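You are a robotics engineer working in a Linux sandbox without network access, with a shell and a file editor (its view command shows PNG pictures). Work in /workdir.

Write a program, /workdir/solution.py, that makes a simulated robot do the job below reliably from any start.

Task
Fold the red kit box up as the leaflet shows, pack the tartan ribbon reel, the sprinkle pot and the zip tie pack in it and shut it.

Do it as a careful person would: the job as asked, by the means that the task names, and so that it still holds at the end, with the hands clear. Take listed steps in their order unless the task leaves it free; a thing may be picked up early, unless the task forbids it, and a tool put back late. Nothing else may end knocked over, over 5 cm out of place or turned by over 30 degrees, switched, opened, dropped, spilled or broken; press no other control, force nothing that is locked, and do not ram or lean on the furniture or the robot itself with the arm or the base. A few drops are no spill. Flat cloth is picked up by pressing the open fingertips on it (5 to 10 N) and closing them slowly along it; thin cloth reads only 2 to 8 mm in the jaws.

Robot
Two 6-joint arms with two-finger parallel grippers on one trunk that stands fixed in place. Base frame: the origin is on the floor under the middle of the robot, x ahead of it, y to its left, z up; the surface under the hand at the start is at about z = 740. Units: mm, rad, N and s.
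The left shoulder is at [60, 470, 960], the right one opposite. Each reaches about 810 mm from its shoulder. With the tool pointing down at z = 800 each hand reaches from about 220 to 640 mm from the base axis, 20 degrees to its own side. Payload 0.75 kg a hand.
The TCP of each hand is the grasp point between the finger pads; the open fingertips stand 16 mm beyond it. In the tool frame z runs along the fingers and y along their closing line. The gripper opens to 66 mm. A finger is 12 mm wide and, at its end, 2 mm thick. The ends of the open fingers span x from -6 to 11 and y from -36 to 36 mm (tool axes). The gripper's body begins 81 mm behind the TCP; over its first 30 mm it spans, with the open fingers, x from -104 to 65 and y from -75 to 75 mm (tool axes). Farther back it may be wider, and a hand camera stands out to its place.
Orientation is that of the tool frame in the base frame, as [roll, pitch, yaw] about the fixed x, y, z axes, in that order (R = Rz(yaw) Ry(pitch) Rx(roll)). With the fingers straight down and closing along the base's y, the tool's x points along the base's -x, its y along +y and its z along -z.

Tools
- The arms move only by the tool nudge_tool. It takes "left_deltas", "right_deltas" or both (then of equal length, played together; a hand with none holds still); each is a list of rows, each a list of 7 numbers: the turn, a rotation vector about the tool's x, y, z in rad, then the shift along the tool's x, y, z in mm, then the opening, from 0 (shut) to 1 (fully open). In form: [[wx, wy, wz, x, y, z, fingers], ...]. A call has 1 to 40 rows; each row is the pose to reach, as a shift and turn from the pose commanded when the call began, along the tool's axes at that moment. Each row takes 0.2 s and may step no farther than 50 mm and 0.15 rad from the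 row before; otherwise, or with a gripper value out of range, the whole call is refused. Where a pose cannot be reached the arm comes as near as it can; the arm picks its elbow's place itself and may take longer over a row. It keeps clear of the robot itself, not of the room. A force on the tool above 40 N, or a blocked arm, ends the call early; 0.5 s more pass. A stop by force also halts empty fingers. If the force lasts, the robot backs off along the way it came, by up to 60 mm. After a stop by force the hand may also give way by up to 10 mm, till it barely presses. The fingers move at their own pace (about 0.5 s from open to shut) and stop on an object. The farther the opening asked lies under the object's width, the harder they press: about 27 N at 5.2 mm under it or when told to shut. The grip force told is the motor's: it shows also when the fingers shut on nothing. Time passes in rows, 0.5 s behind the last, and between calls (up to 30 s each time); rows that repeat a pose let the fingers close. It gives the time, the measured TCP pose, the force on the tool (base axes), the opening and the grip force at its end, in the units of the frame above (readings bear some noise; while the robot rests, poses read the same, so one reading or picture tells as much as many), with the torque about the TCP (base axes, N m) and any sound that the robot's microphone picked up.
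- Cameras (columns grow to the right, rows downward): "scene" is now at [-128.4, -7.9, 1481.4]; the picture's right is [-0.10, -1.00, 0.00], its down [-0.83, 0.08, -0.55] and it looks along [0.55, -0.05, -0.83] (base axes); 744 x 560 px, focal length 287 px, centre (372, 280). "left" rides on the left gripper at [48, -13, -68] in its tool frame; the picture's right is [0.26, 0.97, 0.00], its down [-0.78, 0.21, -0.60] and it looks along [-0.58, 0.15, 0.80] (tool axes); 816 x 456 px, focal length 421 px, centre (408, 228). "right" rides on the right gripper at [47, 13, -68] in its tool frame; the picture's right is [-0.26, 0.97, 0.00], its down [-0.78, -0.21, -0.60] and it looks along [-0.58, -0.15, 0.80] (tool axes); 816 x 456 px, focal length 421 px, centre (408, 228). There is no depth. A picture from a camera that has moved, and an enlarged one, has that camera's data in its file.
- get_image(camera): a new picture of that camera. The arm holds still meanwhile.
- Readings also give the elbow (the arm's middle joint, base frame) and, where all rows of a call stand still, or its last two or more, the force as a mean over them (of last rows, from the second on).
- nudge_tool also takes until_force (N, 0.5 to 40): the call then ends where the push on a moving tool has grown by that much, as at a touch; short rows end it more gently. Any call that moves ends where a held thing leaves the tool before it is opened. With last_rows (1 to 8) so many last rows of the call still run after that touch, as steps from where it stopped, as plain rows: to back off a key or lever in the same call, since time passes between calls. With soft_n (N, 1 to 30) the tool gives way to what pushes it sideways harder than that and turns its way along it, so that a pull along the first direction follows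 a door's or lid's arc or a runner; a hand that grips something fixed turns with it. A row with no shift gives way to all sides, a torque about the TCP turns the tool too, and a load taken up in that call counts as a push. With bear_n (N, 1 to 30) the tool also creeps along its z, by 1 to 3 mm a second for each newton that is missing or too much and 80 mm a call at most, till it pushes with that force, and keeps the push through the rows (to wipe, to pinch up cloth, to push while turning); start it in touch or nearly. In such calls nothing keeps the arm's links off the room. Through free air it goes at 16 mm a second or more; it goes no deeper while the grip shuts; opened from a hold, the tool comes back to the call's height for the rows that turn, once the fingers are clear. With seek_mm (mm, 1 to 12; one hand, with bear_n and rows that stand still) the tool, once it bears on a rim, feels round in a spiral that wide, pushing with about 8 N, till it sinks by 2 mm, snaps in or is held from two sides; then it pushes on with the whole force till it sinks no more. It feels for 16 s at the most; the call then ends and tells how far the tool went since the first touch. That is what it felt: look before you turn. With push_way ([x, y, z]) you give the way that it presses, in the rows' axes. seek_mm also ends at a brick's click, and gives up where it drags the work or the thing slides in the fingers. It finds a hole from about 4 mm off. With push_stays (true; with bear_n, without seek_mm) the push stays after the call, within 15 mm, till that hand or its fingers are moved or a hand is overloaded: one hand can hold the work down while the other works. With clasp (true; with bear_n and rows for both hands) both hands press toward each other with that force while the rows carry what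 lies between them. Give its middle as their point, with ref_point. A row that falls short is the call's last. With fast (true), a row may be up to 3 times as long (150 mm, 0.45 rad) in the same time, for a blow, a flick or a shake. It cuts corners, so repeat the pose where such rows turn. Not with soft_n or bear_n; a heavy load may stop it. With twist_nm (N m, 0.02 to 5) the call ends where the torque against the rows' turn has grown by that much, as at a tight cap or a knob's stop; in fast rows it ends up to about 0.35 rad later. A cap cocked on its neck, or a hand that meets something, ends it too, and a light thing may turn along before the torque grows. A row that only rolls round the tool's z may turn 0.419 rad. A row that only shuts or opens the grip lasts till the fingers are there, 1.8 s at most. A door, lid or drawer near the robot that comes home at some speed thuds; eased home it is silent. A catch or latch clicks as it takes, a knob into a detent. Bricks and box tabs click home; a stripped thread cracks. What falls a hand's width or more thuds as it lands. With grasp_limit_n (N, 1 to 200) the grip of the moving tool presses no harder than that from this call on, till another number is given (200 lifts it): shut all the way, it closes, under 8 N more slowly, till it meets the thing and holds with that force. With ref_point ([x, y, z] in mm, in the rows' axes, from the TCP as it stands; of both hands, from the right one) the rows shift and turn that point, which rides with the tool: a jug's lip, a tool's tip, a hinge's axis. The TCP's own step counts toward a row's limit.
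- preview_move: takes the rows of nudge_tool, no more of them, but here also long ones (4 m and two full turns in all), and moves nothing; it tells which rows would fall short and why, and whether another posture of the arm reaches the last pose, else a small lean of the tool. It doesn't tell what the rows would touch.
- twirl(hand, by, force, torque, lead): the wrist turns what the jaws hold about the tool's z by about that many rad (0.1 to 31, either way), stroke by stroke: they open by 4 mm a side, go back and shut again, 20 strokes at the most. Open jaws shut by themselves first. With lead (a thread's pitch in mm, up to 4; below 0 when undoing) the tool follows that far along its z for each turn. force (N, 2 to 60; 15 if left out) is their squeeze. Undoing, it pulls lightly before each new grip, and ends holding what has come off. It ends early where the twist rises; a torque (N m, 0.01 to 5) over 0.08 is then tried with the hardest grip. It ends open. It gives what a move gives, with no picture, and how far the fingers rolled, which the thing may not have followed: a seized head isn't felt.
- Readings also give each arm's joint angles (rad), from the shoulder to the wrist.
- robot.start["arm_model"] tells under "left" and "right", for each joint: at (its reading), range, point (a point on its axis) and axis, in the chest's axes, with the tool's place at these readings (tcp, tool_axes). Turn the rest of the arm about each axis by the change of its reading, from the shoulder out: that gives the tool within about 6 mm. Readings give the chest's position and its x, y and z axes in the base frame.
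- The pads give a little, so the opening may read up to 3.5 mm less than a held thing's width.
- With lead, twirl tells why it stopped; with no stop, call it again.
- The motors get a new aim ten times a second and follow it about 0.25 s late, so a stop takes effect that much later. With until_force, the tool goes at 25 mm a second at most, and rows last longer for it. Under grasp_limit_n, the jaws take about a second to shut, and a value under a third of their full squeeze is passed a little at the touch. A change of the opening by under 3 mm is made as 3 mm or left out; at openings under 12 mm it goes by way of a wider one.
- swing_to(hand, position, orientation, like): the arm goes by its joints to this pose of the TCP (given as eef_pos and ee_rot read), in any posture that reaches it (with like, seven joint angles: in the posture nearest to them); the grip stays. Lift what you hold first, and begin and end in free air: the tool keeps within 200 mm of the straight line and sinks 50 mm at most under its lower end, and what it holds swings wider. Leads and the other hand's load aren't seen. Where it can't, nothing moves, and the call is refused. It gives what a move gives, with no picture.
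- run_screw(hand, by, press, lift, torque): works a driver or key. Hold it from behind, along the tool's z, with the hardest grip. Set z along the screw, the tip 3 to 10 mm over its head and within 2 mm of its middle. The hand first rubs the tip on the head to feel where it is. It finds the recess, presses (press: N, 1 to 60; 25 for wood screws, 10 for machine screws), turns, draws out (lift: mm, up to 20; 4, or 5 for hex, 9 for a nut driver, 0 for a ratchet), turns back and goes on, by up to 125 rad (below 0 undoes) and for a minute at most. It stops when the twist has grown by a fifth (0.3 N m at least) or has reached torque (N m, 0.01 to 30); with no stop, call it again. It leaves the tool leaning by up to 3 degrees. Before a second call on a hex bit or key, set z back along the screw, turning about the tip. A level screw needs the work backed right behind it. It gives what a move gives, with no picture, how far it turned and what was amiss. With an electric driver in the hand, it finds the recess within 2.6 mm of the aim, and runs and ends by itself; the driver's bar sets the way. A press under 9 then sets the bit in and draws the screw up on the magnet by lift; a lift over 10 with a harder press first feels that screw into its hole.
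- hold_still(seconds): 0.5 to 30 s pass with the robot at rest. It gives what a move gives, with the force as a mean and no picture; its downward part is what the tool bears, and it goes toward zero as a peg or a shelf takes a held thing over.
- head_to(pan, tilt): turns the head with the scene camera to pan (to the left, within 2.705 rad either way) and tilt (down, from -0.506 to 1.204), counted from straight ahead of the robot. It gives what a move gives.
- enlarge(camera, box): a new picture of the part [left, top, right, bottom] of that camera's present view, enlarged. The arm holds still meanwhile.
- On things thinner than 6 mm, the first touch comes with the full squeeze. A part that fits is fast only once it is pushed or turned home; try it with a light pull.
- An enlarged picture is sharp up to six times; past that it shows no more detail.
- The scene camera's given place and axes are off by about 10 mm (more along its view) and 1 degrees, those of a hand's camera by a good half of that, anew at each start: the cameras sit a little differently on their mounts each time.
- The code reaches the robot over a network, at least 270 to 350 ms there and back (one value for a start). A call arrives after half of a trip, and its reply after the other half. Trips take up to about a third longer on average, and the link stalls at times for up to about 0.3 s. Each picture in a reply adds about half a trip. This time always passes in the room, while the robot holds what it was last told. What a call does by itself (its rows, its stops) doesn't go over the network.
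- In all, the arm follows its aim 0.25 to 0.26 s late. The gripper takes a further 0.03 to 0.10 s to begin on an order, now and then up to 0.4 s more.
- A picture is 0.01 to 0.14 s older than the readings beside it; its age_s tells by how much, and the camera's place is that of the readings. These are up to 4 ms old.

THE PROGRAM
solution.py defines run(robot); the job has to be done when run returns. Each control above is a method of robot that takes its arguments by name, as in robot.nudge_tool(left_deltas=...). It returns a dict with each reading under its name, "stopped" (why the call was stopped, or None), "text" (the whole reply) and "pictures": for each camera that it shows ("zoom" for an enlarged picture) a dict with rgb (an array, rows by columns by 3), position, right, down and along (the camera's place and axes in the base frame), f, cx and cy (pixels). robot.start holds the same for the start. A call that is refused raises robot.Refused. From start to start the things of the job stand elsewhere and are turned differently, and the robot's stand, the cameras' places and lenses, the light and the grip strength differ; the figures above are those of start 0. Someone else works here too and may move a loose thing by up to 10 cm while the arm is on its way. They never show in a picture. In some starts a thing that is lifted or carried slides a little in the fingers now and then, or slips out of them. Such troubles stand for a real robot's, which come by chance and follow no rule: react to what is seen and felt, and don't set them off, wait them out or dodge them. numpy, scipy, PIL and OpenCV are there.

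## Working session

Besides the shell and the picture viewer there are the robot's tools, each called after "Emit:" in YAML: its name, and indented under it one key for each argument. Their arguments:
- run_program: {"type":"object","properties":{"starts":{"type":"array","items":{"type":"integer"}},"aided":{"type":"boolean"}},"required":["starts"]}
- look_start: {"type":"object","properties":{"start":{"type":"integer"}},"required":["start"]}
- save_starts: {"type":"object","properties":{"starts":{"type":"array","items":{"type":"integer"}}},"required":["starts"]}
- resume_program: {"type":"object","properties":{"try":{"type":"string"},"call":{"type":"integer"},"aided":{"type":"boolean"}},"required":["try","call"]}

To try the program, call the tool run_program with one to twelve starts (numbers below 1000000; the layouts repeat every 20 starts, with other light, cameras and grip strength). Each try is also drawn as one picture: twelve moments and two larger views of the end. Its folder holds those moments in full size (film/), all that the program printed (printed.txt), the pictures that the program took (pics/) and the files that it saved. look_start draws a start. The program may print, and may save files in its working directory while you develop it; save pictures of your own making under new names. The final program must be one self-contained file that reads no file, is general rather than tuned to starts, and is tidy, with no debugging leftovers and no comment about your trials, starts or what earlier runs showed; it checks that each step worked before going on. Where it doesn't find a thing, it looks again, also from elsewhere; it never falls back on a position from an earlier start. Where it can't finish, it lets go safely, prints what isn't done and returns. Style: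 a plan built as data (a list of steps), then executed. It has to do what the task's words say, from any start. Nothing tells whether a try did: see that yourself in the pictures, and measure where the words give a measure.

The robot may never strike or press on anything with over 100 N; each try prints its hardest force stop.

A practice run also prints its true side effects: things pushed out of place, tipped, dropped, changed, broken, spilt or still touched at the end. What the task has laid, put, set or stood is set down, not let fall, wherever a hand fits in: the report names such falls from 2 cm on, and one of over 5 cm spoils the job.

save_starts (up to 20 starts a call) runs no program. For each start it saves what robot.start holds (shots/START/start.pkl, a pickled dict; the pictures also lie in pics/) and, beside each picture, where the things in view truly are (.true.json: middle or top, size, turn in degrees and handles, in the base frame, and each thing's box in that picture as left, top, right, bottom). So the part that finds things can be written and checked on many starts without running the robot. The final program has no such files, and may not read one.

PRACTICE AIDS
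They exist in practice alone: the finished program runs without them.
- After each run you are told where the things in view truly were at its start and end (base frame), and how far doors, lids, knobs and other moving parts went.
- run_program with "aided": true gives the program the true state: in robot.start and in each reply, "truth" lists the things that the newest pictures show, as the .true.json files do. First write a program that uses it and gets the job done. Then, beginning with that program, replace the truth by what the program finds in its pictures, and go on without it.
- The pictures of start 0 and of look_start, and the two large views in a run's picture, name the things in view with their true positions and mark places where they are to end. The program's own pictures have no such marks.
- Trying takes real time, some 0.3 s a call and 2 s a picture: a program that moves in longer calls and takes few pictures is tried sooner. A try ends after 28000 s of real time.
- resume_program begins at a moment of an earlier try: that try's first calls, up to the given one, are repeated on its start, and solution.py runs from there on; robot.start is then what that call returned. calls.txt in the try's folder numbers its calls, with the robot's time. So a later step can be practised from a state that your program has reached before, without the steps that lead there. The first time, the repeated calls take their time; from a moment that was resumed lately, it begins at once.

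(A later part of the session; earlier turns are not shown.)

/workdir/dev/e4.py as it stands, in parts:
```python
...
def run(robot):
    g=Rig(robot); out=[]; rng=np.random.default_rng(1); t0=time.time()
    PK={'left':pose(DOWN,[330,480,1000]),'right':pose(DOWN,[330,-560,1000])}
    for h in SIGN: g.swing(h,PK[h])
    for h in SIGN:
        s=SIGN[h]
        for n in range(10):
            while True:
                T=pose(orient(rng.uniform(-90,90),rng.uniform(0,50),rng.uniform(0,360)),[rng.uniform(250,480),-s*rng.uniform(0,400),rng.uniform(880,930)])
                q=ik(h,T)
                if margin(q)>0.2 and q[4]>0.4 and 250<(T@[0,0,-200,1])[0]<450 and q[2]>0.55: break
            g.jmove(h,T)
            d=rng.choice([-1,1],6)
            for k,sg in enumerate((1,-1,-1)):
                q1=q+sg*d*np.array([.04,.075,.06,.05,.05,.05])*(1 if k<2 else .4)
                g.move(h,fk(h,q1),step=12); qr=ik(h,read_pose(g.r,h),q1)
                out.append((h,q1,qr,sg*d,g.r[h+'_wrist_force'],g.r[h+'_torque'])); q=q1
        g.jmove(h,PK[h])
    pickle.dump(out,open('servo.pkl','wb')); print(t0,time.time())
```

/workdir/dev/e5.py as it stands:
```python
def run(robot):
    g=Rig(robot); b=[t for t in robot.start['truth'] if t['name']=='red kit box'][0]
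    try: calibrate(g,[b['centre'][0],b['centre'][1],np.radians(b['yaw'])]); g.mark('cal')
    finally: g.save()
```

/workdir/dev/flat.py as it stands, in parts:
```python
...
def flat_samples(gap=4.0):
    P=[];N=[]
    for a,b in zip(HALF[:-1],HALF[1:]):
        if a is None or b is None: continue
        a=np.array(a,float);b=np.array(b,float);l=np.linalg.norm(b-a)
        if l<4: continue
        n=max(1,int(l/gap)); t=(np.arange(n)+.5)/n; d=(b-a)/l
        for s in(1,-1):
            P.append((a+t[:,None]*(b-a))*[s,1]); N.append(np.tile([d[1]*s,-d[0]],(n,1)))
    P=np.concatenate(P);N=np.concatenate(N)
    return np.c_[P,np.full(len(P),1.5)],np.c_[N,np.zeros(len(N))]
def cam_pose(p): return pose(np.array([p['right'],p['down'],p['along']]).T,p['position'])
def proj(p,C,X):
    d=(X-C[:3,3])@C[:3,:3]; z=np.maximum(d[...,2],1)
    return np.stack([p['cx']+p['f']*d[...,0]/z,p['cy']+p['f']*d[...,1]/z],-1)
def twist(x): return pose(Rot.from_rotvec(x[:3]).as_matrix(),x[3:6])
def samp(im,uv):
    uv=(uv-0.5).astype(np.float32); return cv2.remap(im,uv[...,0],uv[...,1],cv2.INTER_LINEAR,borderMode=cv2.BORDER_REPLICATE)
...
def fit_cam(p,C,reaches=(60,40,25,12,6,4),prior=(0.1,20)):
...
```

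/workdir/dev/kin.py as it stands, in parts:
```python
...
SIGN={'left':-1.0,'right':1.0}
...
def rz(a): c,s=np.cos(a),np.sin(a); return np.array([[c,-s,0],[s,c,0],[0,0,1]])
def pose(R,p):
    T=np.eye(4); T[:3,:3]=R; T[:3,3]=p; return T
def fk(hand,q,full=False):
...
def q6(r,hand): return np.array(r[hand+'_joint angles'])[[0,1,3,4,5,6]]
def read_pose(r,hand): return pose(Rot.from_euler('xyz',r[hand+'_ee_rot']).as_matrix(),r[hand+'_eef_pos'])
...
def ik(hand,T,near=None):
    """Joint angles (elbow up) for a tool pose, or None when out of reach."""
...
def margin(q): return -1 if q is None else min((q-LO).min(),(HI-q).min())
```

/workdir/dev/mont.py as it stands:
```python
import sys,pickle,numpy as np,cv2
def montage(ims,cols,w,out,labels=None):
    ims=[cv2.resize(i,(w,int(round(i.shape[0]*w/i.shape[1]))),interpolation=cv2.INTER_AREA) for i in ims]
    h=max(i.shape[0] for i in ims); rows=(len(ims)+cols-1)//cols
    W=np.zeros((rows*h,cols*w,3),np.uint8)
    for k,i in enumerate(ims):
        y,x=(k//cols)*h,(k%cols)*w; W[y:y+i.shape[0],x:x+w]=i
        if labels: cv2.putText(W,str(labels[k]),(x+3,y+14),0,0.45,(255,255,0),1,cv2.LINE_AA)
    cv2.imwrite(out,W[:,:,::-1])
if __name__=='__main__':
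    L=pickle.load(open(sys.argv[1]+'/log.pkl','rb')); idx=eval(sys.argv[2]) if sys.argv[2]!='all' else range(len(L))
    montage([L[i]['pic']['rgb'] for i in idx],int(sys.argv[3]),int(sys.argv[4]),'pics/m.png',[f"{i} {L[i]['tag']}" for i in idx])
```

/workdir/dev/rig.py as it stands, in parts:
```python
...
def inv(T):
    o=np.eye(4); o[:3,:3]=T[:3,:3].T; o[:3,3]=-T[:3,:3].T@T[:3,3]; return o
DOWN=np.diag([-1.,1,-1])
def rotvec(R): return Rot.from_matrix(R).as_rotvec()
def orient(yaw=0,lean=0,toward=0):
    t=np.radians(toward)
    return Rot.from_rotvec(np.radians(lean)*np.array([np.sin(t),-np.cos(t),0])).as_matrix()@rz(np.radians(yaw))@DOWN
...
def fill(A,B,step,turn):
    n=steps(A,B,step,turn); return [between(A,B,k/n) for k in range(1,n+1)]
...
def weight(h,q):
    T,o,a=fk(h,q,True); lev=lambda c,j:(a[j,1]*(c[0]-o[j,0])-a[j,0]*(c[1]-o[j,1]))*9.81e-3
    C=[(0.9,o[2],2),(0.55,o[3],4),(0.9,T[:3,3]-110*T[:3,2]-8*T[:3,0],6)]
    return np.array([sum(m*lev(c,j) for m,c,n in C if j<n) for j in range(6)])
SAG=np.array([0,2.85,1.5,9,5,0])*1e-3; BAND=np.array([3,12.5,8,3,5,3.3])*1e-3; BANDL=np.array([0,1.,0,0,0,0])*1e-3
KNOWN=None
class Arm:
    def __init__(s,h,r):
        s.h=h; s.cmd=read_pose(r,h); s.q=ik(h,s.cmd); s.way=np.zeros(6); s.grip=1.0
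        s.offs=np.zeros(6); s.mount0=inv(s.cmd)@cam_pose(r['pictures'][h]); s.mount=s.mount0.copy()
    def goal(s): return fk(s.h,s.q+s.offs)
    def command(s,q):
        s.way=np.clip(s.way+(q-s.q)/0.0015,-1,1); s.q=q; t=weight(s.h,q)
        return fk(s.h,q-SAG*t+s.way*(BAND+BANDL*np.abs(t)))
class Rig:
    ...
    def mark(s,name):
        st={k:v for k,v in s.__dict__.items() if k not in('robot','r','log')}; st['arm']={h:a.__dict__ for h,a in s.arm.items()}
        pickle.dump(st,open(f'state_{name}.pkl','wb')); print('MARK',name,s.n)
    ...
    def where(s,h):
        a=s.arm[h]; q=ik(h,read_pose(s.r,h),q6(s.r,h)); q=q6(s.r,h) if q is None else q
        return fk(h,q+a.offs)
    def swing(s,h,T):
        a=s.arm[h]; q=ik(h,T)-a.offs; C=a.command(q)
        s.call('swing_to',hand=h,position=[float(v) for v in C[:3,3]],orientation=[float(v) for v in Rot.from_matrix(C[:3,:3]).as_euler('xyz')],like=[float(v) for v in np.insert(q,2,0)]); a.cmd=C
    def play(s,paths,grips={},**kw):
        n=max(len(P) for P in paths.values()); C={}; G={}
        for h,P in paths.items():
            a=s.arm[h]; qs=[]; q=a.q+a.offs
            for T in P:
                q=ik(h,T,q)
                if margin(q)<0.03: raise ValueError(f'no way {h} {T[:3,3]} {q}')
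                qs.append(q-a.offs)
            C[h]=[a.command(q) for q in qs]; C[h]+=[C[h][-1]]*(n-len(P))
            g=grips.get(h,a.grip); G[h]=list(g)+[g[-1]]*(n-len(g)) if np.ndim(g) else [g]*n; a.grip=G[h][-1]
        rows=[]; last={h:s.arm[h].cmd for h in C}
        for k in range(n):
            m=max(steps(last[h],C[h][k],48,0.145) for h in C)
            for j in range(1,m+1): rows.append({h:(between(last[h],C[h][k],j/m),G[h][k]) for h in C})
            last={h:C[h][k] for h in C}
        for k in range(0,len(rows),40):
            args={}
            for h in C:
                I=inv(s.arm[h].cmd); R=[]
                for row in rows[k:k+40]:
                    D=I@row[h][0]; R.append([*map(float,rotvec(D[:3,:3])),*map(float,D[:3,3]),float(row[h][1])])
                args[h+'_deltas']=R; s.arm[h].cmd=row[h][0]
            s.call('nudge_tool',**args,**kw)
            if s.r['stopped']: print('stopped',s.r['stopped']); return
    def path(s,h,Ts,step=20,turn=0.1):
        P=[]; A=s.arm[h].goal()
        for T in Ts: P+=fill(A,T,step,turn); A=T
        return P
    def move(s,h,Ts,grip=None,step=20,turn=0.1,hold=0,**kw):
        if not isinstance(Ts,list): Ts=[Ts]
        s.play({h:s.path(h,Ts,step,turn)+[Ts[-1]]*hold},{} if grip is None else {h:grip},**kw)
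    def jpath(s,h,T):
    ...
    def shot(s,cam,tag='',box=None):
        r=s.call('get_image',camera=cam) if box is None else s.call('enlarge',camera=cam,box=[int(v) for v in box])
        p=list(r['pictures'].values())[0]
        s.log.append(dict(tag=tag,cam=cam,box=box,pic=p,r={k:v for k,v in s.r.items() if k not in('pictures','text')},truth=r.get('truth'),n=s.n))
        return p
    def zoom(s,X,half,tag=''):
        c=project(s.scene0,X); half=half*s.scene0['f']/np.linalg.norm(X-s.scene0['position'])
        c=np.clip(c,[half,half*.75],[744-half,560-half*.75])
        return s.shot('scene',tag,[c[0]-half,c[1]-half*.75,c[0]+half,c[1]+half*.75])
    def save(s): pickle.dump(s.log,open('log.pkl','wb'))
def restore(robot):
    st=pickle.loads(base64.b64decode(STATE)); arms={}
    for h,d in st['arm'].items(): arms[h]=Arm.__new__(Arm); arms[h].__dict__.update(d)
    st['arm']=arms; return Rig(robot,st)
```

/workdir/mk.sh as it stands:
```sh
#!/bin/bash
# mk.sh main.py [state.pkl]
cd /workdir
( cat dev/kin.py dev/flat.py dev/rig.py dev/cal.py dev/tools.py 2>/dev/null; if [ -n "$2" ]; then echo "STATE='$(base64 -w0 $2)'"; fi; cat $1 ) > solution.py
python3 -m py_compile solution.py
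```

```bash
cd /workdir; cat > dev/tools.py <<'EOF'
def unit(v): v=np.array(v,float); return v/np.linalg.norm(v)
def frame(z,y):
    z=unit(z); y=unit(np.array(y,float)-z*(z@np.array(y,float))); return np.array([np.cross(y,z),y,z]).T
def tan(a): return np.tan(np.radians(a))
def put(g,R,p,off=(2.5,0,16)):
    """tool pose with the tool point off at box point p, box orientation R"""
    return g.B@pose(R,np.array(p,float)-R@np.array(off,float))
def raised(T,z): return pose(T[:3,:3],[T[0,3],T[1,3],z])
def travel(g,h,T,z=870,grip=None):
    a=g.arm[h]; G=a.goal(); P=g.path(h,[raised(G,max(z,G[2,3]))],30); U=raised(T,max(z,T[2,3]))
    A=ik(h,P[-1],a.q); Bq=ik(h,U); assert margin(Bq)>0.03,(h,Bq)
    n=int(max(np.abs(A-Bq).max()/0.11,np.linalg.norm(U[:3,3]-P[-1][:3,3])/38))+1
    P+=[fk(h,A+(Bq-A)*k/n) for k in range(1,n+1)]+fill(U,T,22,.1)
    g.play({h:P},{} if grip is None else {h:grip})
def angles(g):
    out={}
    for t in g.log[-1]['truth'] or []:
        if 'now' in t and abs(t['now'])>0: out[t['name'][12:]]=t['now']
        if t['name']=='red kit box': out['box']=(*t['centre'],t['yaw'],t['tilt'])
    return out
def tipbox(g,h,off=(2.5,0,16)): return (inv(g.B)@g.where(h)@[*off,1])[:3].round(1)
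def look(g,tag,p=(0,0,0),half=170,hand=None):
    if hand: g.shot(hand,tag)
    g.zoom((g.B@[*p,1])[:3],half,tag); print(tag,angles(g))
def arc(c,r,a0,a1,n,u):
    """points about the hinge point c; u is the flat panel's direction"""
    return [np.array(c,float)+r*(np.cos(a)*np.array(u,float)+np.sin(a)*np.array([0,0,1.])) for a in np.radians(np.linspace(a0,a1,n))]
EOF
cat > dev/e6.py <<'EOF'
def run(robot):
    g=restore(robot)
    try:
        RL=frame([-tan(20),tan(35),-1],[1,0.5,0])
        if ik('left',put(g,RL,[20,-70,0]))[5]**2>2.5: RL=RL@rz(np.pi)
        travel(g,'left',put(g,RL,[20,-70,15]),grip=0)
        for z in (8,4,0,-4,-10,-16):
            g.move('left',put(g,RL,[20,-70,z]),hold=1); print(z,tipbox(g,'left'),g.r['left_wrist_force'])
        g.shot('left','hold'); g.mark('held')
        h='right'
        for th in (10,):
            R=frame([tan(th),0,-1],[-1,0,0]); off=(2.5,33,16)
            if ik(h,put(g,R,[-155,60,0],off))[5]**2>4: R=R@rz(np.pi); off=(2.5,-33,16)
            print(ik(h,put(g,R,[-155,60,0],off)),off)
            travel(g,h,put(g,R,[-155,60,12],off),grip=1)
            for p in ([-155,60,4],[-155,60,0],[-155,60,-4],[-149,60,-4],[-145,60,-4],[-141,60,-4],[-140,60,4],[-138,60,12],[-130,60,22],[-115,60,35]):
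                g.move(h,put(g,R,p,off),step=3,hold=1); print(p,tipbox(g,h,off),g.r[h+'_wrist_force']); look(g,str(p),[-120,60,20],110,h)
    finally: g.save()
EOF
./mk.sh dev/e6.py runs/008_start14/state_cal.pkl
```

```text
(no output)
```

Emit:
resume_program:
  try: "008_start14"
  call: 27
  aided: true

```text
start 14: the program ran to its end; ended at 120 s after 39 calls; force stops 0; side effects: kit box is still touched; picture: runs/009_start14/film.png
truly, at the start (base frame, mm): red kit box middle [374.0, -83.0, 741.0], turned -180.0 degrees; tartan ribbon reel middle [309.0, 228.0, 756.0], turned -92.0 degrees; red kit box inside top [374.0, -85.0, 743.0], turned -180.0 degrees; sprinkle pot middle [394.0, 225.0, 757.0], turned -92.0 degrees; zip tie pack middle [479.0, 222.0, 754.0], turned -92.0 degrees; towel middle [480.0, 433.0, 761.0], its own corners [[614.0, 447.0, 742.0], [541.0, 495.0, 741.0], [345.0, 369.0, 763.0], [471.0, 448.0, 783.0]], 21% lying open; trims tray middle [399.0, 225.0, 746.0], turned -92.0 degrees; red kit box front wall middle [373.0, 44.0, 741.0], turned to -0.0 degrees (shut 90.0, open 0.0); red kit box right side middle [252.0, -84.0, 741.0], turned to 0.0 degrees (shut 90.0, open 0.0); red kit box wall top middle [373.0, 73.0, 741.0], turned to -0.0 degrees (shut 90.0, open 0.0); red kit box right front ear middle [251.0, 44.0, 741.0], turned to -0.0 degrees (shut 90.0, open 0.0); red kit box left side middle [496.0, -83.0, 741.0], turned to 0.0 degrees (shut 90.0, open 0.0); red kit box inner wall middle [373.0, 101.0, 741.0], turned to 0.0 degrees (shut 90.0, open 0.0); red kit box back wall middle [375.0, -211.0, 741.0], turned to -0.0 degrees (shut 90.0, open 0.0); red kit box left front ear middle [495.0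, 45.0, 741.0], turned to -0.0 degrees (shut 90.0, open 0.0); red kit box right back ear middle [253.0, -211.0, 741.0], turned to 0.0 degrees (shut 90.0, open 0.0)
truly, at the end (base frame, mm): red kit box middle [374.0, -95.0, 741.0], turned 178.0 degrees; tartan ribbon reel middle [309.0, 228.0, 756.0], turned -92.0 degrees; red kit box inside top [374.0, -96.0, 743.0], turned 178.0 degrees; sprinkle pot middle [394.0, 225.0, 757.0], turned -92.0 degrees; red kit box front wall middle [380.0, 33.0, 742.0], turned to 0.0 degrees (shut 90.0, open 0.0); red kit box left side middle [496.0, -100.0, 742.0], turned to 0.7 degrees (shut 90.0, open 0.0); red kit box wall top middle [381.0, 61.0, 742.0], turned to -0.0 degrees (shut 90.0, open 0.0); red kit box right front ear middle [258.0, 38.0, 742.0], turned to 0.0 degrees (shut 90.0, open 0.0); red kit box inner wall middle [382.0, 90.0, 742.0], turned to -0.0 degrees (shut 90.0, open 0.0); red kit box left back ear middle [491.0, -227.0, 742.0], turned to 0.0 degrees (shut 90.0, open 0.0); red kit box right side middle [252.0, -89.0, 742.0], turned to 0.0 degrees (shut 90.0, open 0.0); red kit box back wall middle [369.0, -222.0, 741.0], turned to 0.0 degrees (shut 90.0, open 0.0); red kit box left front ear middle [502.0, 28.0, 742.0], turned to 0.0 degrees (shut 90.0, open 0.0); red kit box left lid wing middle [475.0, -352.0, 742.0], turned to 0.0 degrees (shut 90.0, open 0.0); red kit box right back ear middle [247.0, -216.0, 742.0], turned to 0.0 degrees (shut 90.0, open 0.0); red kit box lid middle [364.0, -344.0, 741.0], turned to -0.0 degrees (shut 90.0, open 0.0)
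truly, parts that move: red kit box front wall turns from 90 (shut) to 0 (open) degrees: -0 at the start, -0 to -0 on the way, 0 at the end; red kit box right side turns from 90 (shut) to 0 (open) degrees: 0 at the start, 0 to 0 on the way, 0 at the end; red kit box wall top turns from 90 (shut) to 0 (open) degrees: -0 at the start, -0 to -0 on the way, -0 at the end; red kit box right front ear turns from 90 (shut) to 0 (open) degrees: -0 at the start, -0 to -0 on the way, 0 at the end; red kit box left side turns from 90 (shut) to 0 (open) degrees: 0 at the start, 0 to 1.9 on the way, 0.7 at the end; red kit box inner wall turns from 90 (shut) to 0 (open) degrees: 0 at the start, 0 to 0 on the way, -0 at the end; red kit box back wall turns from 90 (shut) to 0 (open) degrees: -0 at the start, -0 to -0 on the way, 0 at the end; red kit box left front ear turns from 90 (shut) to 0 (open) degrees: -0 at the start, -0 to -0 on the way, 0 at the end
8 [ 20.6 -67.7   7.8] [-2.6, 5.4, 6.6]
4 [ 20.7 -67.3   4.5] [-3.6, 3.4, 5.0]
0 [ 20.2 -66.3   3.6] [-4.6, 5.5, 8.8]
-4 [ 19.3 -64.7   3.4] [-4.2, 6.7, 11.8]
-10 [ 17.3 -62.3   3.4] [-5.8, 8.8, 15.5]
-16 [ 16.  -59.6   3.3] [-5.0, 8.4, 19.0]
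MARK held 35
[ 0.60932664  1.07902565  0.79757292  0.10047725  1.40965363 -0.98741095] (2.5, -33, 16)
[-155, 60, 4] [-152.3   59.3    2.2] [-0.6, 0.0, 2.3]
[-155, 60, 4] {'box': (379.0, -92.0, 741.0, 180.0, 0)}
[-155, 60, 0] [-152.    59.4   -1.7] [-1.7, -1.1, 2.8]
[-155, 60, 0] {'box': (379.0, -92.0, 741.0, 180.0, 0)}
[-155, 60, -4] [-152.1   60.    -3. ] [-11.9, -8.3, 6.7]
[-155, 60, -4] {'box': (379.0, -92.0, 741.0, 180.0, 0)}
[-149, 60, -4] [-151.    60.6   -2. ] [19.0, 10.6, -5.0]
[-149, 60, -4] {'box': (379.0, -92.0, 741.0, 180.0, 0), 'left side': 1.1}
[-145, 60, -4] [-149.6   62.    -1.3] [20.1, 10.7, -4.9]
[-145, 60, -4] {'box': (378.0, -93.0, 741.0, 179.0, 0), 'left side': 1.4}
[-141, 60, -4] [-147.5   64.4   -0.8] [20.9, 10.2, -5.3]
[-141, 60, -4] {'box': (376.0, -94.0, 741.0, 179.0, 0), 'left side': 1.9}
[-140, 60, 4] [-137.6   59.2    4.5] [10.0, 6.5, -5.1]
[-140, 60, 4] {'box': (374.0, -95.0, 741.0, 178.0, 0), 'left side': 0.7}
[-138, 60, 12] [-137.2   59.5   13.4] [15.1, 10.8, -3.6]
[-138, 60, 12] {'box': (374.0, -95.0, 741.0, 178.0, 0), 'left side': 0.7}
[-130, 60, 22] [-129.9   59.1   23.7] [14.3, 10.3, -3.9]
[-130, 60, 22] {'box': (374.0, -95.0, 741.0, 178.0, 0), 'left side': 0.7}
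[-115, 60, 35] [-115.    59.    36.8] [12.8, 10.7, -4.6]
[-115, 60, 35] {'box': (374.0, -95.0, 741.0, 178.0, 0), 'left side': 0.7}
```

```bash
cd /workdir; cat > dev/crop.py <<'EOF'
import sys,pickle,numpy as np
sys.path.insert(0,'dev')
from mont import montage
L=pickle.load(open(sys.argv[1]+'/log.pkl','rb')); idx=eval(sys.argv[2]); l,t,r,b=eval(sys.argv[5])
montage([(255*(L[i]['pic']['rgb'][t:b,l:r]/255.)**0.7).astype(np.uint8) for i in idx],int(sys.argv[3]),int(sys.argv[4]),sys.argv[6] if len(sys.argv)>6 else 'pics/m.png',[f"{i} {L[i]['tag']}" for i in idx])
EOF
python3 dev/mont.py runs/009_start14 "[5,6,11,12,13,14]" 2 640
```

```text
(no output)
```

View /workdir/pics/m.png

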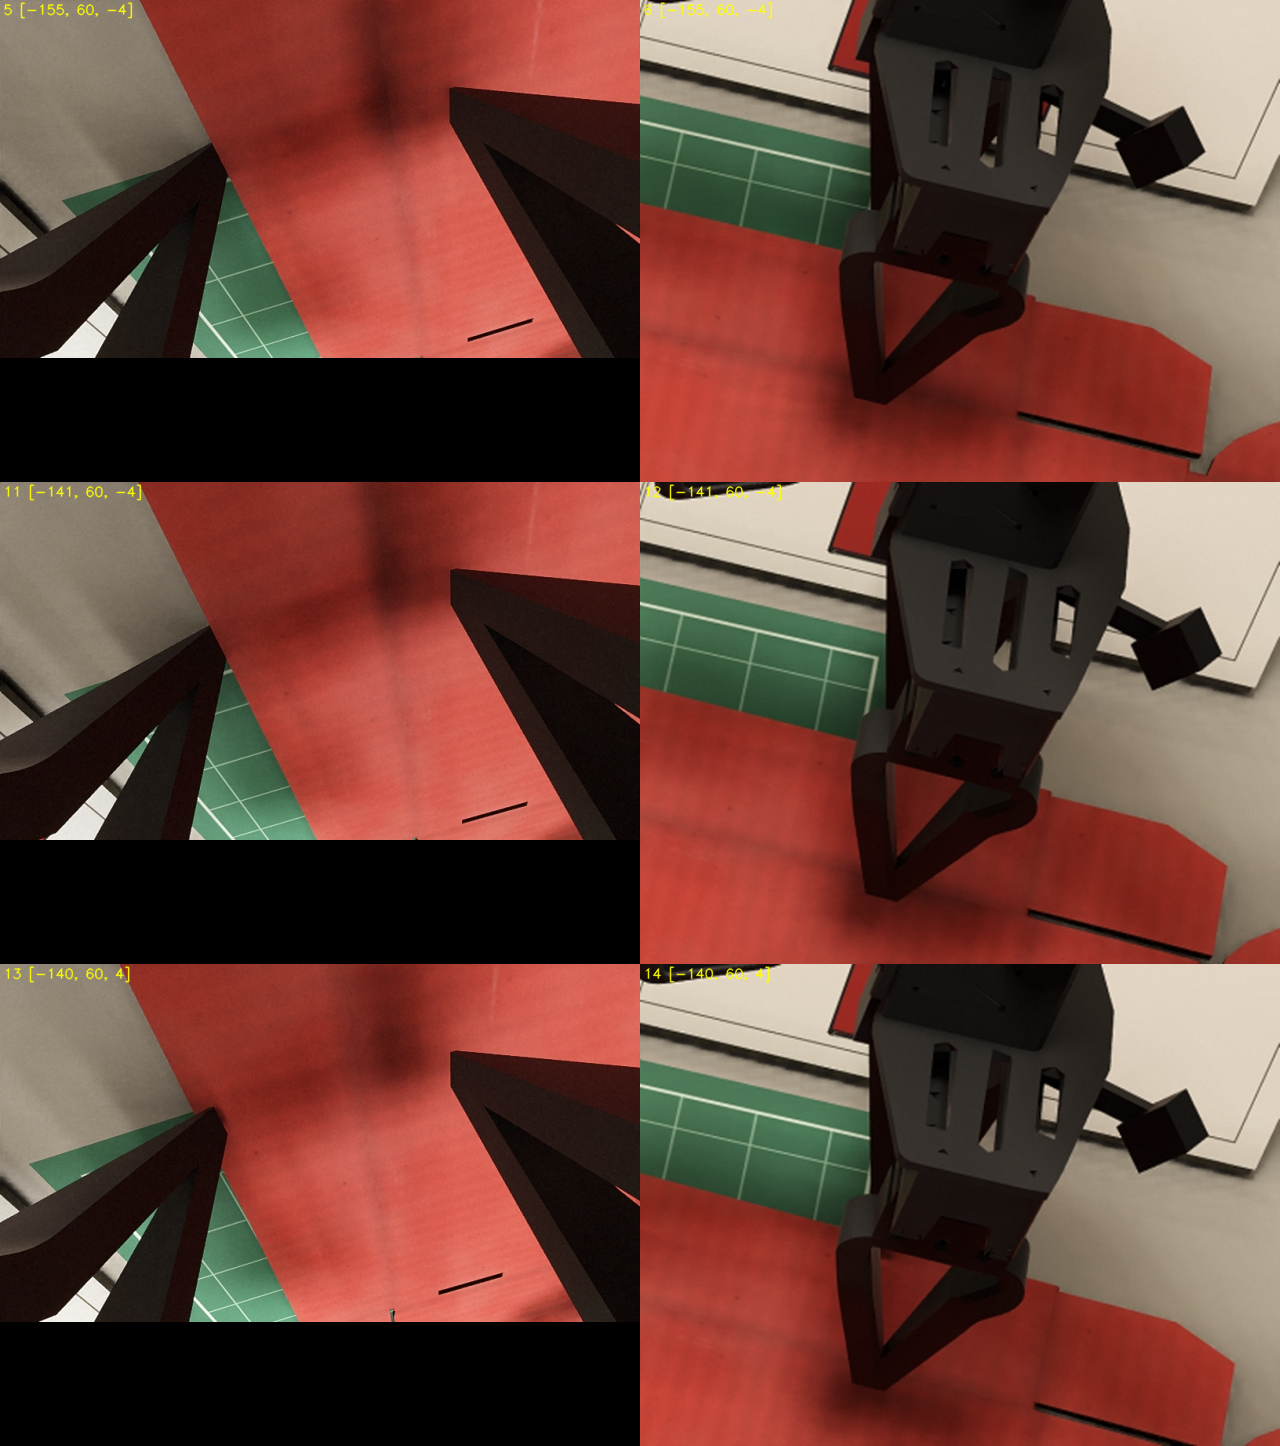

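```bash
cd /workdir; cat >> dev/kin.py <<'EOF'
def jac(hand,q,off=(0,0,0)):
    T,o,a=fk(hand,q,True); p=(T@[*off,1])[:3]
    return np.r_[np.cross(a,p-o).T/1000,a.T]
EOF
cat > dev/t7.py <<'EOF'
import sys; sys.path.insert(0,'dev')
from kin import *
exec(open('dev/flat.py').read()); exec(open('dev/rig.py').read())
for run in('007_start5','007_start19'):
    D=pickle.load(open(f'runs/{run}/servo.pkl','rb'))
    for hand in SIGN:
        d=[x for x in D if x[0]==hand]
        E=np.array([(x[2]-x[1]) for x in d]); Tq=np.array([jac(hand,x[2]).T@np.r_[x[4],x[5]] for x in d]); W=np.array([weight(hand,x[2]) for x in d])
        print(run,hand)
        for j in range(6):
            A=np.c_[E[:,j],W[:,j]] if j in(1,2,3,4) else E[:,j:j+1]; c=np.linalg.lstsq(A,Tq[:,j],rcond=None)[0]
            print('  ',j,c.round(2),(Tq[:,j]-A@c).std().round(2),Tq[:,j].std().round(2))
EOF
python3 dev/t7.py
```

```text
007_start5 left
   0 [-55.48] 0.82 0.85
   1 [15.01  0.03] 0.98 1.02
   2 [277.04  -0.46] 1.64 2.98
   3 [56.34 -0.24] 0.29 0.36
   4 [52.62  0.27] 2.06 2.08
   5 [2.03] 0.03 0.03
007_start5 right
   0 [28.67] 0.78 0.79
   1 [32.34 -0.07] 1.25 1.4
   2 [187.02  -0.29] 1.83 2.88
   3 [14.62  0.03] 0.41 0.41
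   4 [92.12  0.46] 1.85 1.93
   5 [2.9] 0.04 0.04
007_start19 left
   0 [-92.04] 0.67 0.75
   1 [17.18  0.02] 0.82 0.89
   2 [238.98  -0.3 ] 1.33 2.46
   3 [46.39 -0.18] 0.26 0.31
   4 [-2.07  0.74] 1.87 1.85
   5 [3.8] 0.03 0.04
007_start19 right
   0 [67.9] 0.67 0.71
   1 [29.61 -0.07] 0.92 1.09
   2 [122.63  -0.31] 1.81 2.25
   3 [ 9.3  -0.18] 0.32 0.33
   4 [70.13 -0.41] 1.59 1.65
   5 [1.64] 0.04 0.05
```

```bash
cd /workdir; cat > dev/t8.py <<'EOF'
import sys; sys.path.insert(0,'dev')
from kin import *
exec(open('dev/flat.py').read()); exec(open('dev/rig.py').read())
L=pickle.load(open('runs/009_start14/log.pkl','rb')); S=pickle.load(open('runs/009_start14/state_held.pkl','rb'))
a=S['arm']['left']; qr=ik('left',read_pose(L[0]['r'],'left')); print('read-des',(1000*(qr-a['q'])).round(1),'way',a['way'],'Jt',(jac('left',qr,(2.5,0,16)).T@[0,0,13,0,0,0]).round(2))
# true pose under load from the hand camera
for k,h in((0,'left'),(1,'right'),(5,'right'),(11,'right')):
    a=S['arm'][h]; p=L[k]['pic']; q=ik(h,cam_pose(p)@inv(a['mount0'])); C=inv(S['B'])@fk(h,q+a['offs'])@a['mount']; o=fit_cam(p,C)
    print(k,len(o[1][0]),o[2].round(2),np.degrees(rotvec(o[0][:3,:3]@C[:3,:3].T)).round(2),((o[0]-C)@inv(a['mount'])@[0,0,16,1]).round(1),np.degrees(o[3][:3]).round(2))
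EOF
python3 dev/t8.py
```

```text
read-des [   3.   -27.4  -17.7 -230.2   -4.2  229.5] way [ 1.  1. -1.  1.  1. -1.] Jt [ 0.   -7.49 -4.29  0.11  0.75  0.  ]
0 29 0.03 [-0.77 -0.25  0.3 ] [ 3.1 -7.8 -1.1  0. ] [5.08 4.69 1.08]
1 114 0.15 [-3.83 -0.45  1.45] [  3.2 -11.9  -7.    0. ] [1.43 0.88 0.35]
5 108 0.09 [-3.74 -0.43  1.47] [  3.2 -12.3  -6.6   0. ] [1.4  0.87 0.37]
11 108 0.07 [-2.96 -0.34  2.68] [ 1.2 -9.2 -2.   0. ] [1.54 1.04 0.4 ]
```

```bash
cd /workdir; python3 - <<'EOF'
import re
s=open('dev/flat.py').read().replace("np.full(len(P),1.5)","np.full(len(P),3.0)"); open('dev/flat.py','w').write(s)
EOF
cat > dev/fing.py <<'EOF'
FINGER=np.array([-2.5,7.5,0,2.,0.38,0.23,0.38,0.,16.])
def finger_pts(F,side,gap,back=38):
    x0,x1,y0,y1,sx0,sx1,sy1,sy0,z=F
    return np.array([[x,side*(gap/2+y),z-d] for d in(0,back) for x in(x0-sx0*d,x1+sx1*d) for y in(y0+sy0*d,y1+sy1*d)])
def finger_edges(p,M,F,gap):
    out=[]
    for side in(1,-1):
        uv=proj(p,M,finger_pts(F,side,gap)); H=cv2.convexHull(uv.astype(np.float32),returnPoints=False)[:,0]
        out+=[(side,a,b) for a,b in zip(H,np.roll(H,-1)) if min(a,b)<4]
    return out
def finger_match(p,M,F,gap,reach):
    im=cv2.GaussianBlur(p['rgb'].max(2).astype(np.float32),(0,0),.8); h,w=im.shape; out=[]; s=np.arange(-reach-3,reach+3.1)
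    for side,a,b in finger_edges(p,M,F,gap):
        uv=proj(p,M,finger_pts(F,side,gap)); d=uv[b]-uv[a]; l=np.linalg.norm(d); n=np.array([d[1],-d[0]])/l
        if n@(uv[a]-uv.mean(0))<0: n=-n
        k=int(min(l/3,25))
        if k<1: continue
        c=uv[a]+((np.arange(k)+.5)/k)[:,None]*d; c=c[(c[:,0]>reach)&(c[:,0]<w-reach)&(c[:,1]>reach)&(c[:,1]<h-reach)]
        if not len(c): continue
        v=samp(im,c[:,None]+s[None,:,None]*n); g=v[:,2:-4]*-1+v[:,4:-2]
        sc=np.where((v[:,:-6]<70)&(v[:,6:]>v[:,:-6]+45),g,0); j=sc.argmax(1); r=np.arange(len(c)); ok=(sc[r,j]>0)&(j>0)&(j<sc.shape[1]-1); j=np.clip(j,1,sc.shape[1]-2)
        off=s[3:-3][j]+np.clip(.5*(g[r,j-1]-g[r,j+1])/np.minimum(g[r,j-1]-2*g[r,j]+g[r,j+1],-1e-3),-1,1)
        if ok.any(): out.append((side,a,b,(c+off[:,None]*n)[ok]))
    return out
def finger_res(p,M,F,gap,matches):
    U={s:proj(p,M,finger_pts(F,s,gap)) for s in(1,-1)}; out=[np.zeros(0)]
    for side,a,b,m in matches:
        d=U[side][b]-U[side][a]; out.append((m-U[side][a])@np.array([d[1],-d[0]])/np.linalg.norm(d))
    return np.concatenate(out)
EOF
cat > dev/t9.py <<'EOF'
import sys; sys.path.insert(0,'dev')
from kin import *
from mont import montage
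for f in('flat','rig','fing'): exec(open(f'dev/{f}.py').read())
L=pickle.load(open('runs/004_start14/log.pkl','rb')); S=pickle.load(open('shots/14/start.pkl','rb'))
M0={h:inv(read_pose(S,h))@cam_pose(S['pictures'][h]) for h in SIGN}
B=pose(rz(np.radians(180.2)),[374,-83,740]); P,N=flat_samples(2.0)
V=[]
for e in L:
    if e['tag']=='cal':
        h=e['cam'];p=e['pic']; o=fit_cam(p,inv(B)@cam_pose(p)); q=ik(h,cam_pose(p)@inv(M0[h]),q6(e['r'],h))
        if o is None or o[2]>0.45 or q is None or len(o[1][0])<100: continue
        V.append((h,p,q,o[1],e['r'][h+'_opening']))
print(len(V))
sg=np.r_[np.tile(np.r_[[.03]*6,[.01]*3,[4]*3],2),[2,2,1,1,.1,.1,.1,.05,1]]
x=np.zeros(33); part=lambda x,h:x[:12] if h=='left' else x[12:24]
for reach in(0,25,12,6,3):
    FM=[finger_match(p,M0[h]@twist(part(x,h)[6:]),FINGER+x[24:],gap,reach) if reach and gap>10 else [] for h,p,q,m,gap in V]
    def f(x,split=False):
        a=[];b=[]
        for (h,p,q,(i,m,n),gap),fm in zip(V,FM):
            y=part(x,h); M=M0[h]@twist(y[6:])
            a.append(((proj(p,inv(B)@fk(h,q+y[:6])@M,P[i[::4]])-m[::4])*n[::4]).sum(1)); b.append(finger_res(p,M,FINGER+x[24:],gap,fm)[::2])
        if split: return np.concatenate(a),np.concatenate(b)
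        return np.concatenate(a+b+[x/sg*2])
    x=least_squares(f,x,x_scale=sg,loss='soft_l1').x; a,b=f(x,1)
    print(reach,a.std().round(2),len(b),b.std().round(2) if len(b) else 0,(FINGER+x[24:]).round(3))
    for h in SIGN: y=part(x,h); print('   ',np.degrees(y[:9]).round(2),y[9:].round(1))
ims=[]
for hh in SIGN:
  for gg in(33,66):
    for (h,p,q,m,gap),fm in list(zip(V,FM))[::-1]:
        if h==hh and abs(gap-gg)<2:
            im=cv2.resize((255*(p['rgb']/255.)**.6).astype(np.uint8),None,fx=2,fy=2); M=M0[h]@twist(part(x,h)[6:])
            for side,a,b in finger_edges(p,M,FINGER+x[24:],gap):
                uv=proj(p,M,finger_pts(FINGER+x[24:],side,gap))*2; cv2.line(im,tuple(uv[a].astype(int).tolist()),tuple(uv[b].astype(int).tolist()),(0,255,255),1)
            ims.append(im[100:700,200:1400]); break
montage(ims,2,900,'pics/m.png')
EOF
python3 dev/t9.py
```

```text
36
0 0.78 0 0 [-2.5   7.5   0.    2.    0.38  0.23  0.38  0.   16.  ]
    [ 0.65  0.19 -0.22 -1.28 -0.21  1.3  -0.52 -0.04 -0.19] [1.5 0.1 0.5]
    [-0.28 -0.4   0.52  1.19 -0.46 -0.99  0.49 -0.17 -0.2 ] [-3.4 -0.2  2.8]
25 0.92 1270 3.71 [-2.881  6.893 -0.168  1.96   0.366  0.198  0.45   0.103 15.66 ]
    [ 0.64  0.18 -0.2  -1.27 -0.2   1.27 -0.57  0.09 -0.18] [ 0.7 -0.1  0.3]
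    [-0.24 -0.54  0.6   1.24 -0.53 -0.25  0.48 -0.17 -0.83] [-0.9  0.3  2.1]
12 0.92 1281 1.58 [-2.858  7.036 -0.172  1.555  0.367  0.193  0.461  0.104 15.668]
    [ 0.64  0.18 -0.2  -1.27 -0.2   1.25 -0.57  0.11 -0.19] [ 0.7 -0.1  0.3]
    [-0.23 -0.55  0.6   1.24 -0.53 -0.25  0.47 -0.18 -0.83] [-0.9  0.3  2.1]
6 0.92 1257 0.43 [-2.845  7.057 -0.181  1.541  0.365  0.193  0.461  0.103 15.641]
    [ 0.64  0.18 -0.2  -1.27 -0.2   1.24 -0.57  0.11 -0.2 ] [ 0.7 -0.1  0.3]
    [-0.23 -0.55  0.61  1.24 -0.53 -0.22  0.47 -0.16 -0.85] [-0.9  0.3  2.2]
3 0.92 1248 0.24 [-2.836  7.058 -0.186  1.559  0.365  0.194  0.459  0.103 15.622]
    [ 0.64  0.18 -0.2  -1.27 -0.2   1.23 -0.57  0.11 -0.2 ] [ 0.7 -0.1  0.3]
    [-0.23 -0.55  0.61  1.24 -0.53 -0.23  0.47 -0.16 -0.84] [-0.9  0.3  2.2]
```

View /workdir/pics/m.png

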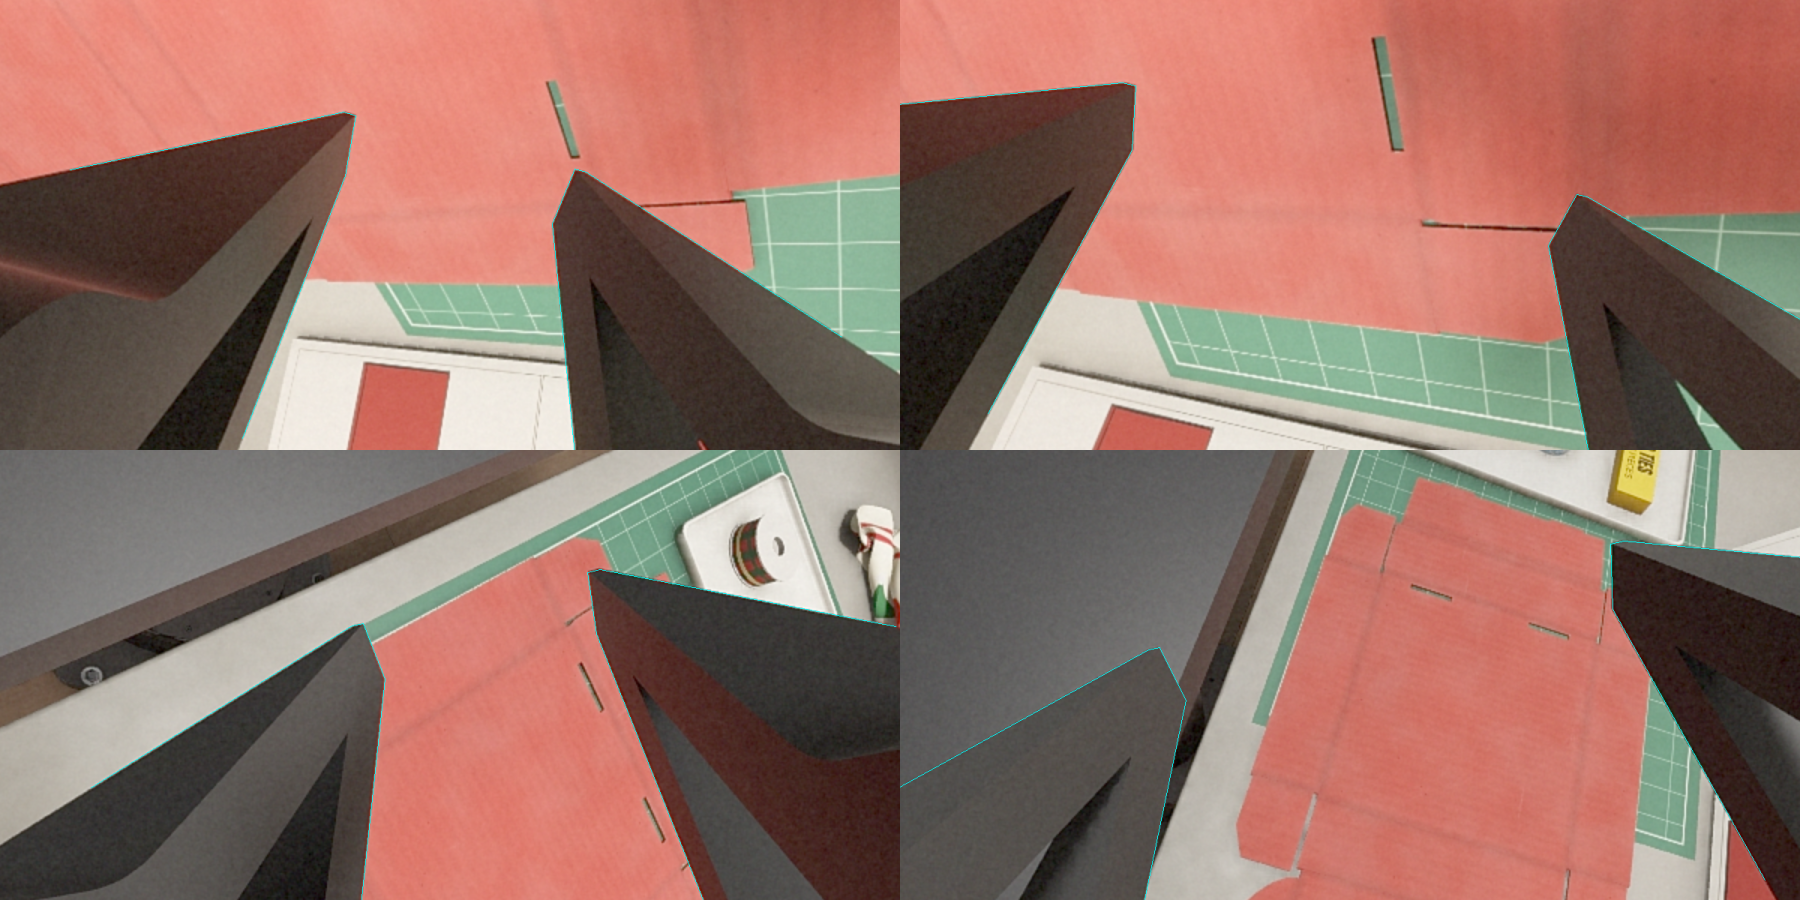

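```bash
cd /workdir; sed -i 's/^FINGER=.*/FINGER=np.array([-2.84,7.06,-0.19,1.56,0.365,0.194,0.459,0.103,15.62])/' dev/fing.py
sed -i 's#dev/rig.py dev/cal.py#dev/rig.py dev/fing.py dev/cal.py#' mk.sh
cat > dev/cal.py <<'EOF'
PARK={'left':pose(DOWN,[330,480,1000]),'right':pose(DOWN,[330,-560,1000])}
def boxpose(x): return pose(rz(x[2]),[x[0],x[1],740])
def solve_mount(a,pics):
    x=np.zeros(6); sg=np.r_[[.012]*3,[4]*3]
    for reach in(30,14,6,3):
        FM=[finger_match(p,a.mount0@twist(x),FINGER,gap,reach) for p,gap in pics]
        o=least_squares(lambda x:np.concatenate([finger_res(p,a.mount0@twist(x),FINGER,gap,m) for (p,gap),m in zip(pics,FM)]+[x/sg]),x,x_scale=sg,loss='cauchy',f_scale=reach/4); x=o.x
    a.mount=a.mount0@twist(x); print(a.h,'mount',np.degrees(x[:3]).round(2),x[3:].round(1),len(o.fun),o.fun.std().round(2))
def solve_cal(g,views,x0):
    P,N=flat_samples(2.0); sg=np.r_[15,15,.03,[.02]*12]
    def f(x):
        I=inv(boxpose(x))
        return np.concatenate([((proj(p,I@fk(h,q+(x[3:9] if h=='left' else x[9:]))@g.arm[h].mount,P[i])-m)*n).sum(1)*np.sqrt(12/len(i)) for h,p,q,(i,m,n) in views]+[(x-x0)/sg*0.7])
    o=least_squares(f,x0,x_scale=sg); x=o.x; g.B=boxpose(x)
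    g.arm['left'].offs=x[3:9]; g.arm['right'].offs=x[9:]
    return x,np.sqrt(np.mean(o.fun**2)*len(o.fun)/12/len(views))
def pick_views(g,h,count):
    rng=np.random.default_rng(0); a=g.arm[h]; P,N=flat_samples(8.0); P=P@g.B[:3,:3].T+g.B[:3,3]; C=[]; K=dict(f=421,cx=408,cy=228)
    while len(C)<60:
        R=orient(rng.uniform(-150,150),rng.uniform(0,35),rng.uniform(0,360)); p=(g.B@[rng.uniform(-130,130),rng.uniform(-200,200),rng.uniform(70,170),1])[:3]; T=pose(R,p); q=ik(h,T)
        if margin(q)<0.3 or q[2]<0.6 or q[4]<0.5 or p[0]<270 or (T@[0,0,-200,1])[0]<230 or margin(ik(h,raised(T,max(880,p[2]))))<0.2: continue
        uv=proj(K,T@a.mount,P); vis=(uv[:,0]>0)&(uv[:,0]<816)&(uv[:,1]>0)&(uv[:,1]<np.where(np.abs(uv[:,0]-408)<130,456,110))&((P-(T@a.mount)[:3,3])@(T@a.mount)[:3,2]>50)
        if vis.sum()>55: C.append((T,q))
    info=np.eye(6)*1e-3; out=[]
    for k in range(count):
        Js=[jac(h,q)*np.array([1,1,1,.1,.1,.1])[:,None] for T,q in C]
        i=int(np.argmax([np.linalg.slogdet(info+J.T@J)[1] for J in Js])); info+=Js[i].T@Js[i]; out.append(C.pop(i))
    return [T for T,q in sorted(out,key=lambda c:c[1][5])]
def calibrate(g,b0):
    x0=np.r_[b0,np.zeros(12)]; g.B=boxpose(x0); views=[]
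    for h in SIGN: g.swing(h,PARK[h])
    flat=g.zoom((g.B@[0,90,0,1])[:3],360,'flat')
    for h in('right','left'):
        a=g.arm[h]; pics=[]
        for k,T in enumerate(pick_views(g,h,6)):
            travel(g,h,T,880,grip=[1,.6][k%2],hold=3); p=g.shot(h,'cal'); pics.append((p,g.r[h+'_opening']))
            if k in(1,5): solve_mount(a,pics)
            q=ik(h,cam_pose(p)@inv(a.mount0),q6(g.r,h)); o=fit_cam(p,inv(g.B)@fk(h,q+a.offs)@a.mount)
            if o is None or o[2]>0.6: print('bad view'); continue
            views.append((h,p,q,o[1])); x,rms=solve_cal(g,views,x0)
            print(h,len(o[1][0]),round(rms,2),(g.where(h)[:3,3]-T[:3,3]).round(1))
        travel(g,h,PARK[h],900)
    print('box',x[:2].round(1),np.degrees(x[2]).round(2),np.degrees(x[3:]).round(2))
    o=fit_cam(flat,inv(g.B)@cam_pose(flat),prior=(0.02,10)); g.scene=g.B@o[0]
EOF
python3 - <<'EOF'
s=open('/workdir/dev/tools.py').read()
s=s.replace("def travel(g,h,T,z=870,grip=None):","def travel(g,h,T,z=870,grip=None,hold=0):").replace("fill(U,T,22,.1)\n","fill(U,T,22,.1)+[T]*hold\n").replace("(2.5,0,16)","(2.1,0,15.6)")
open('/workdir/dev/tools.py','w').write(s)
s=open('/workdir/dev/rig.py').read()
s=s.replace("""    def command(s,q):
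        s.way=np.clip(s.way+(q-s.q)/0.0015,-1,1); s.q=q; t=weight(s.h,q)
        return fk(s.h,q-SAG*t+s.way*(BAND+BANDL*np.abs(t)))""","""    def command(s,q,push=None):
        s.way=np.clip(s.way+(q-s.q)/0.0015,-1,1); s.q=q; t=weight(s.h,q)
        if push is not None: s.push=np.array(push,float)
        return fk(s.h,q-SAG*t+s.way*(BAND+BANDL*np.abs(t))+jac(s.h,q,(2,0,15))[:3].T@s.push/STIFF)""")
s=s.replace("KNOWN=None","STIFF=np.array([150,265,227,100,150,30.])").replace("s.grip=1.0\n","s.grip=1.0; s.push=np.zeros(3)\n")
s=s.replace("def play(s,paths,grips={},**kw):","def play(s,paths,grips={},pushes={},**kw):")
s=s.replace("C[h]=[a.command(q) for q in qs];","F=np.array(pushes.get(h,a.push),float); F=F if F.ndim>1 else np.tile(F,(len(qs),1))\n            C[h]=[a.command(q,f) for q,f in zip(qs,F)];")
s=s.replace("def move(s,h,Ts,grip=None,step=20,turn=0.1,hold=0,**kw):","def move(s,h,Ts,grip=None,step=20,turn=0.1,hold=0,push=None,**kw):").replace("[Ts[-1]]*hold},{} if grip is None else {h:grip},**kw)","[Ts[-1]]*hold},{} if grip is None else {h:grip},{} if push is None else {h:push},**kw)")
open('/workdir/dev/rig.py','w').write(s)
EOF
./mk.sh dev/e5.py
```

```text
(no output)
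```

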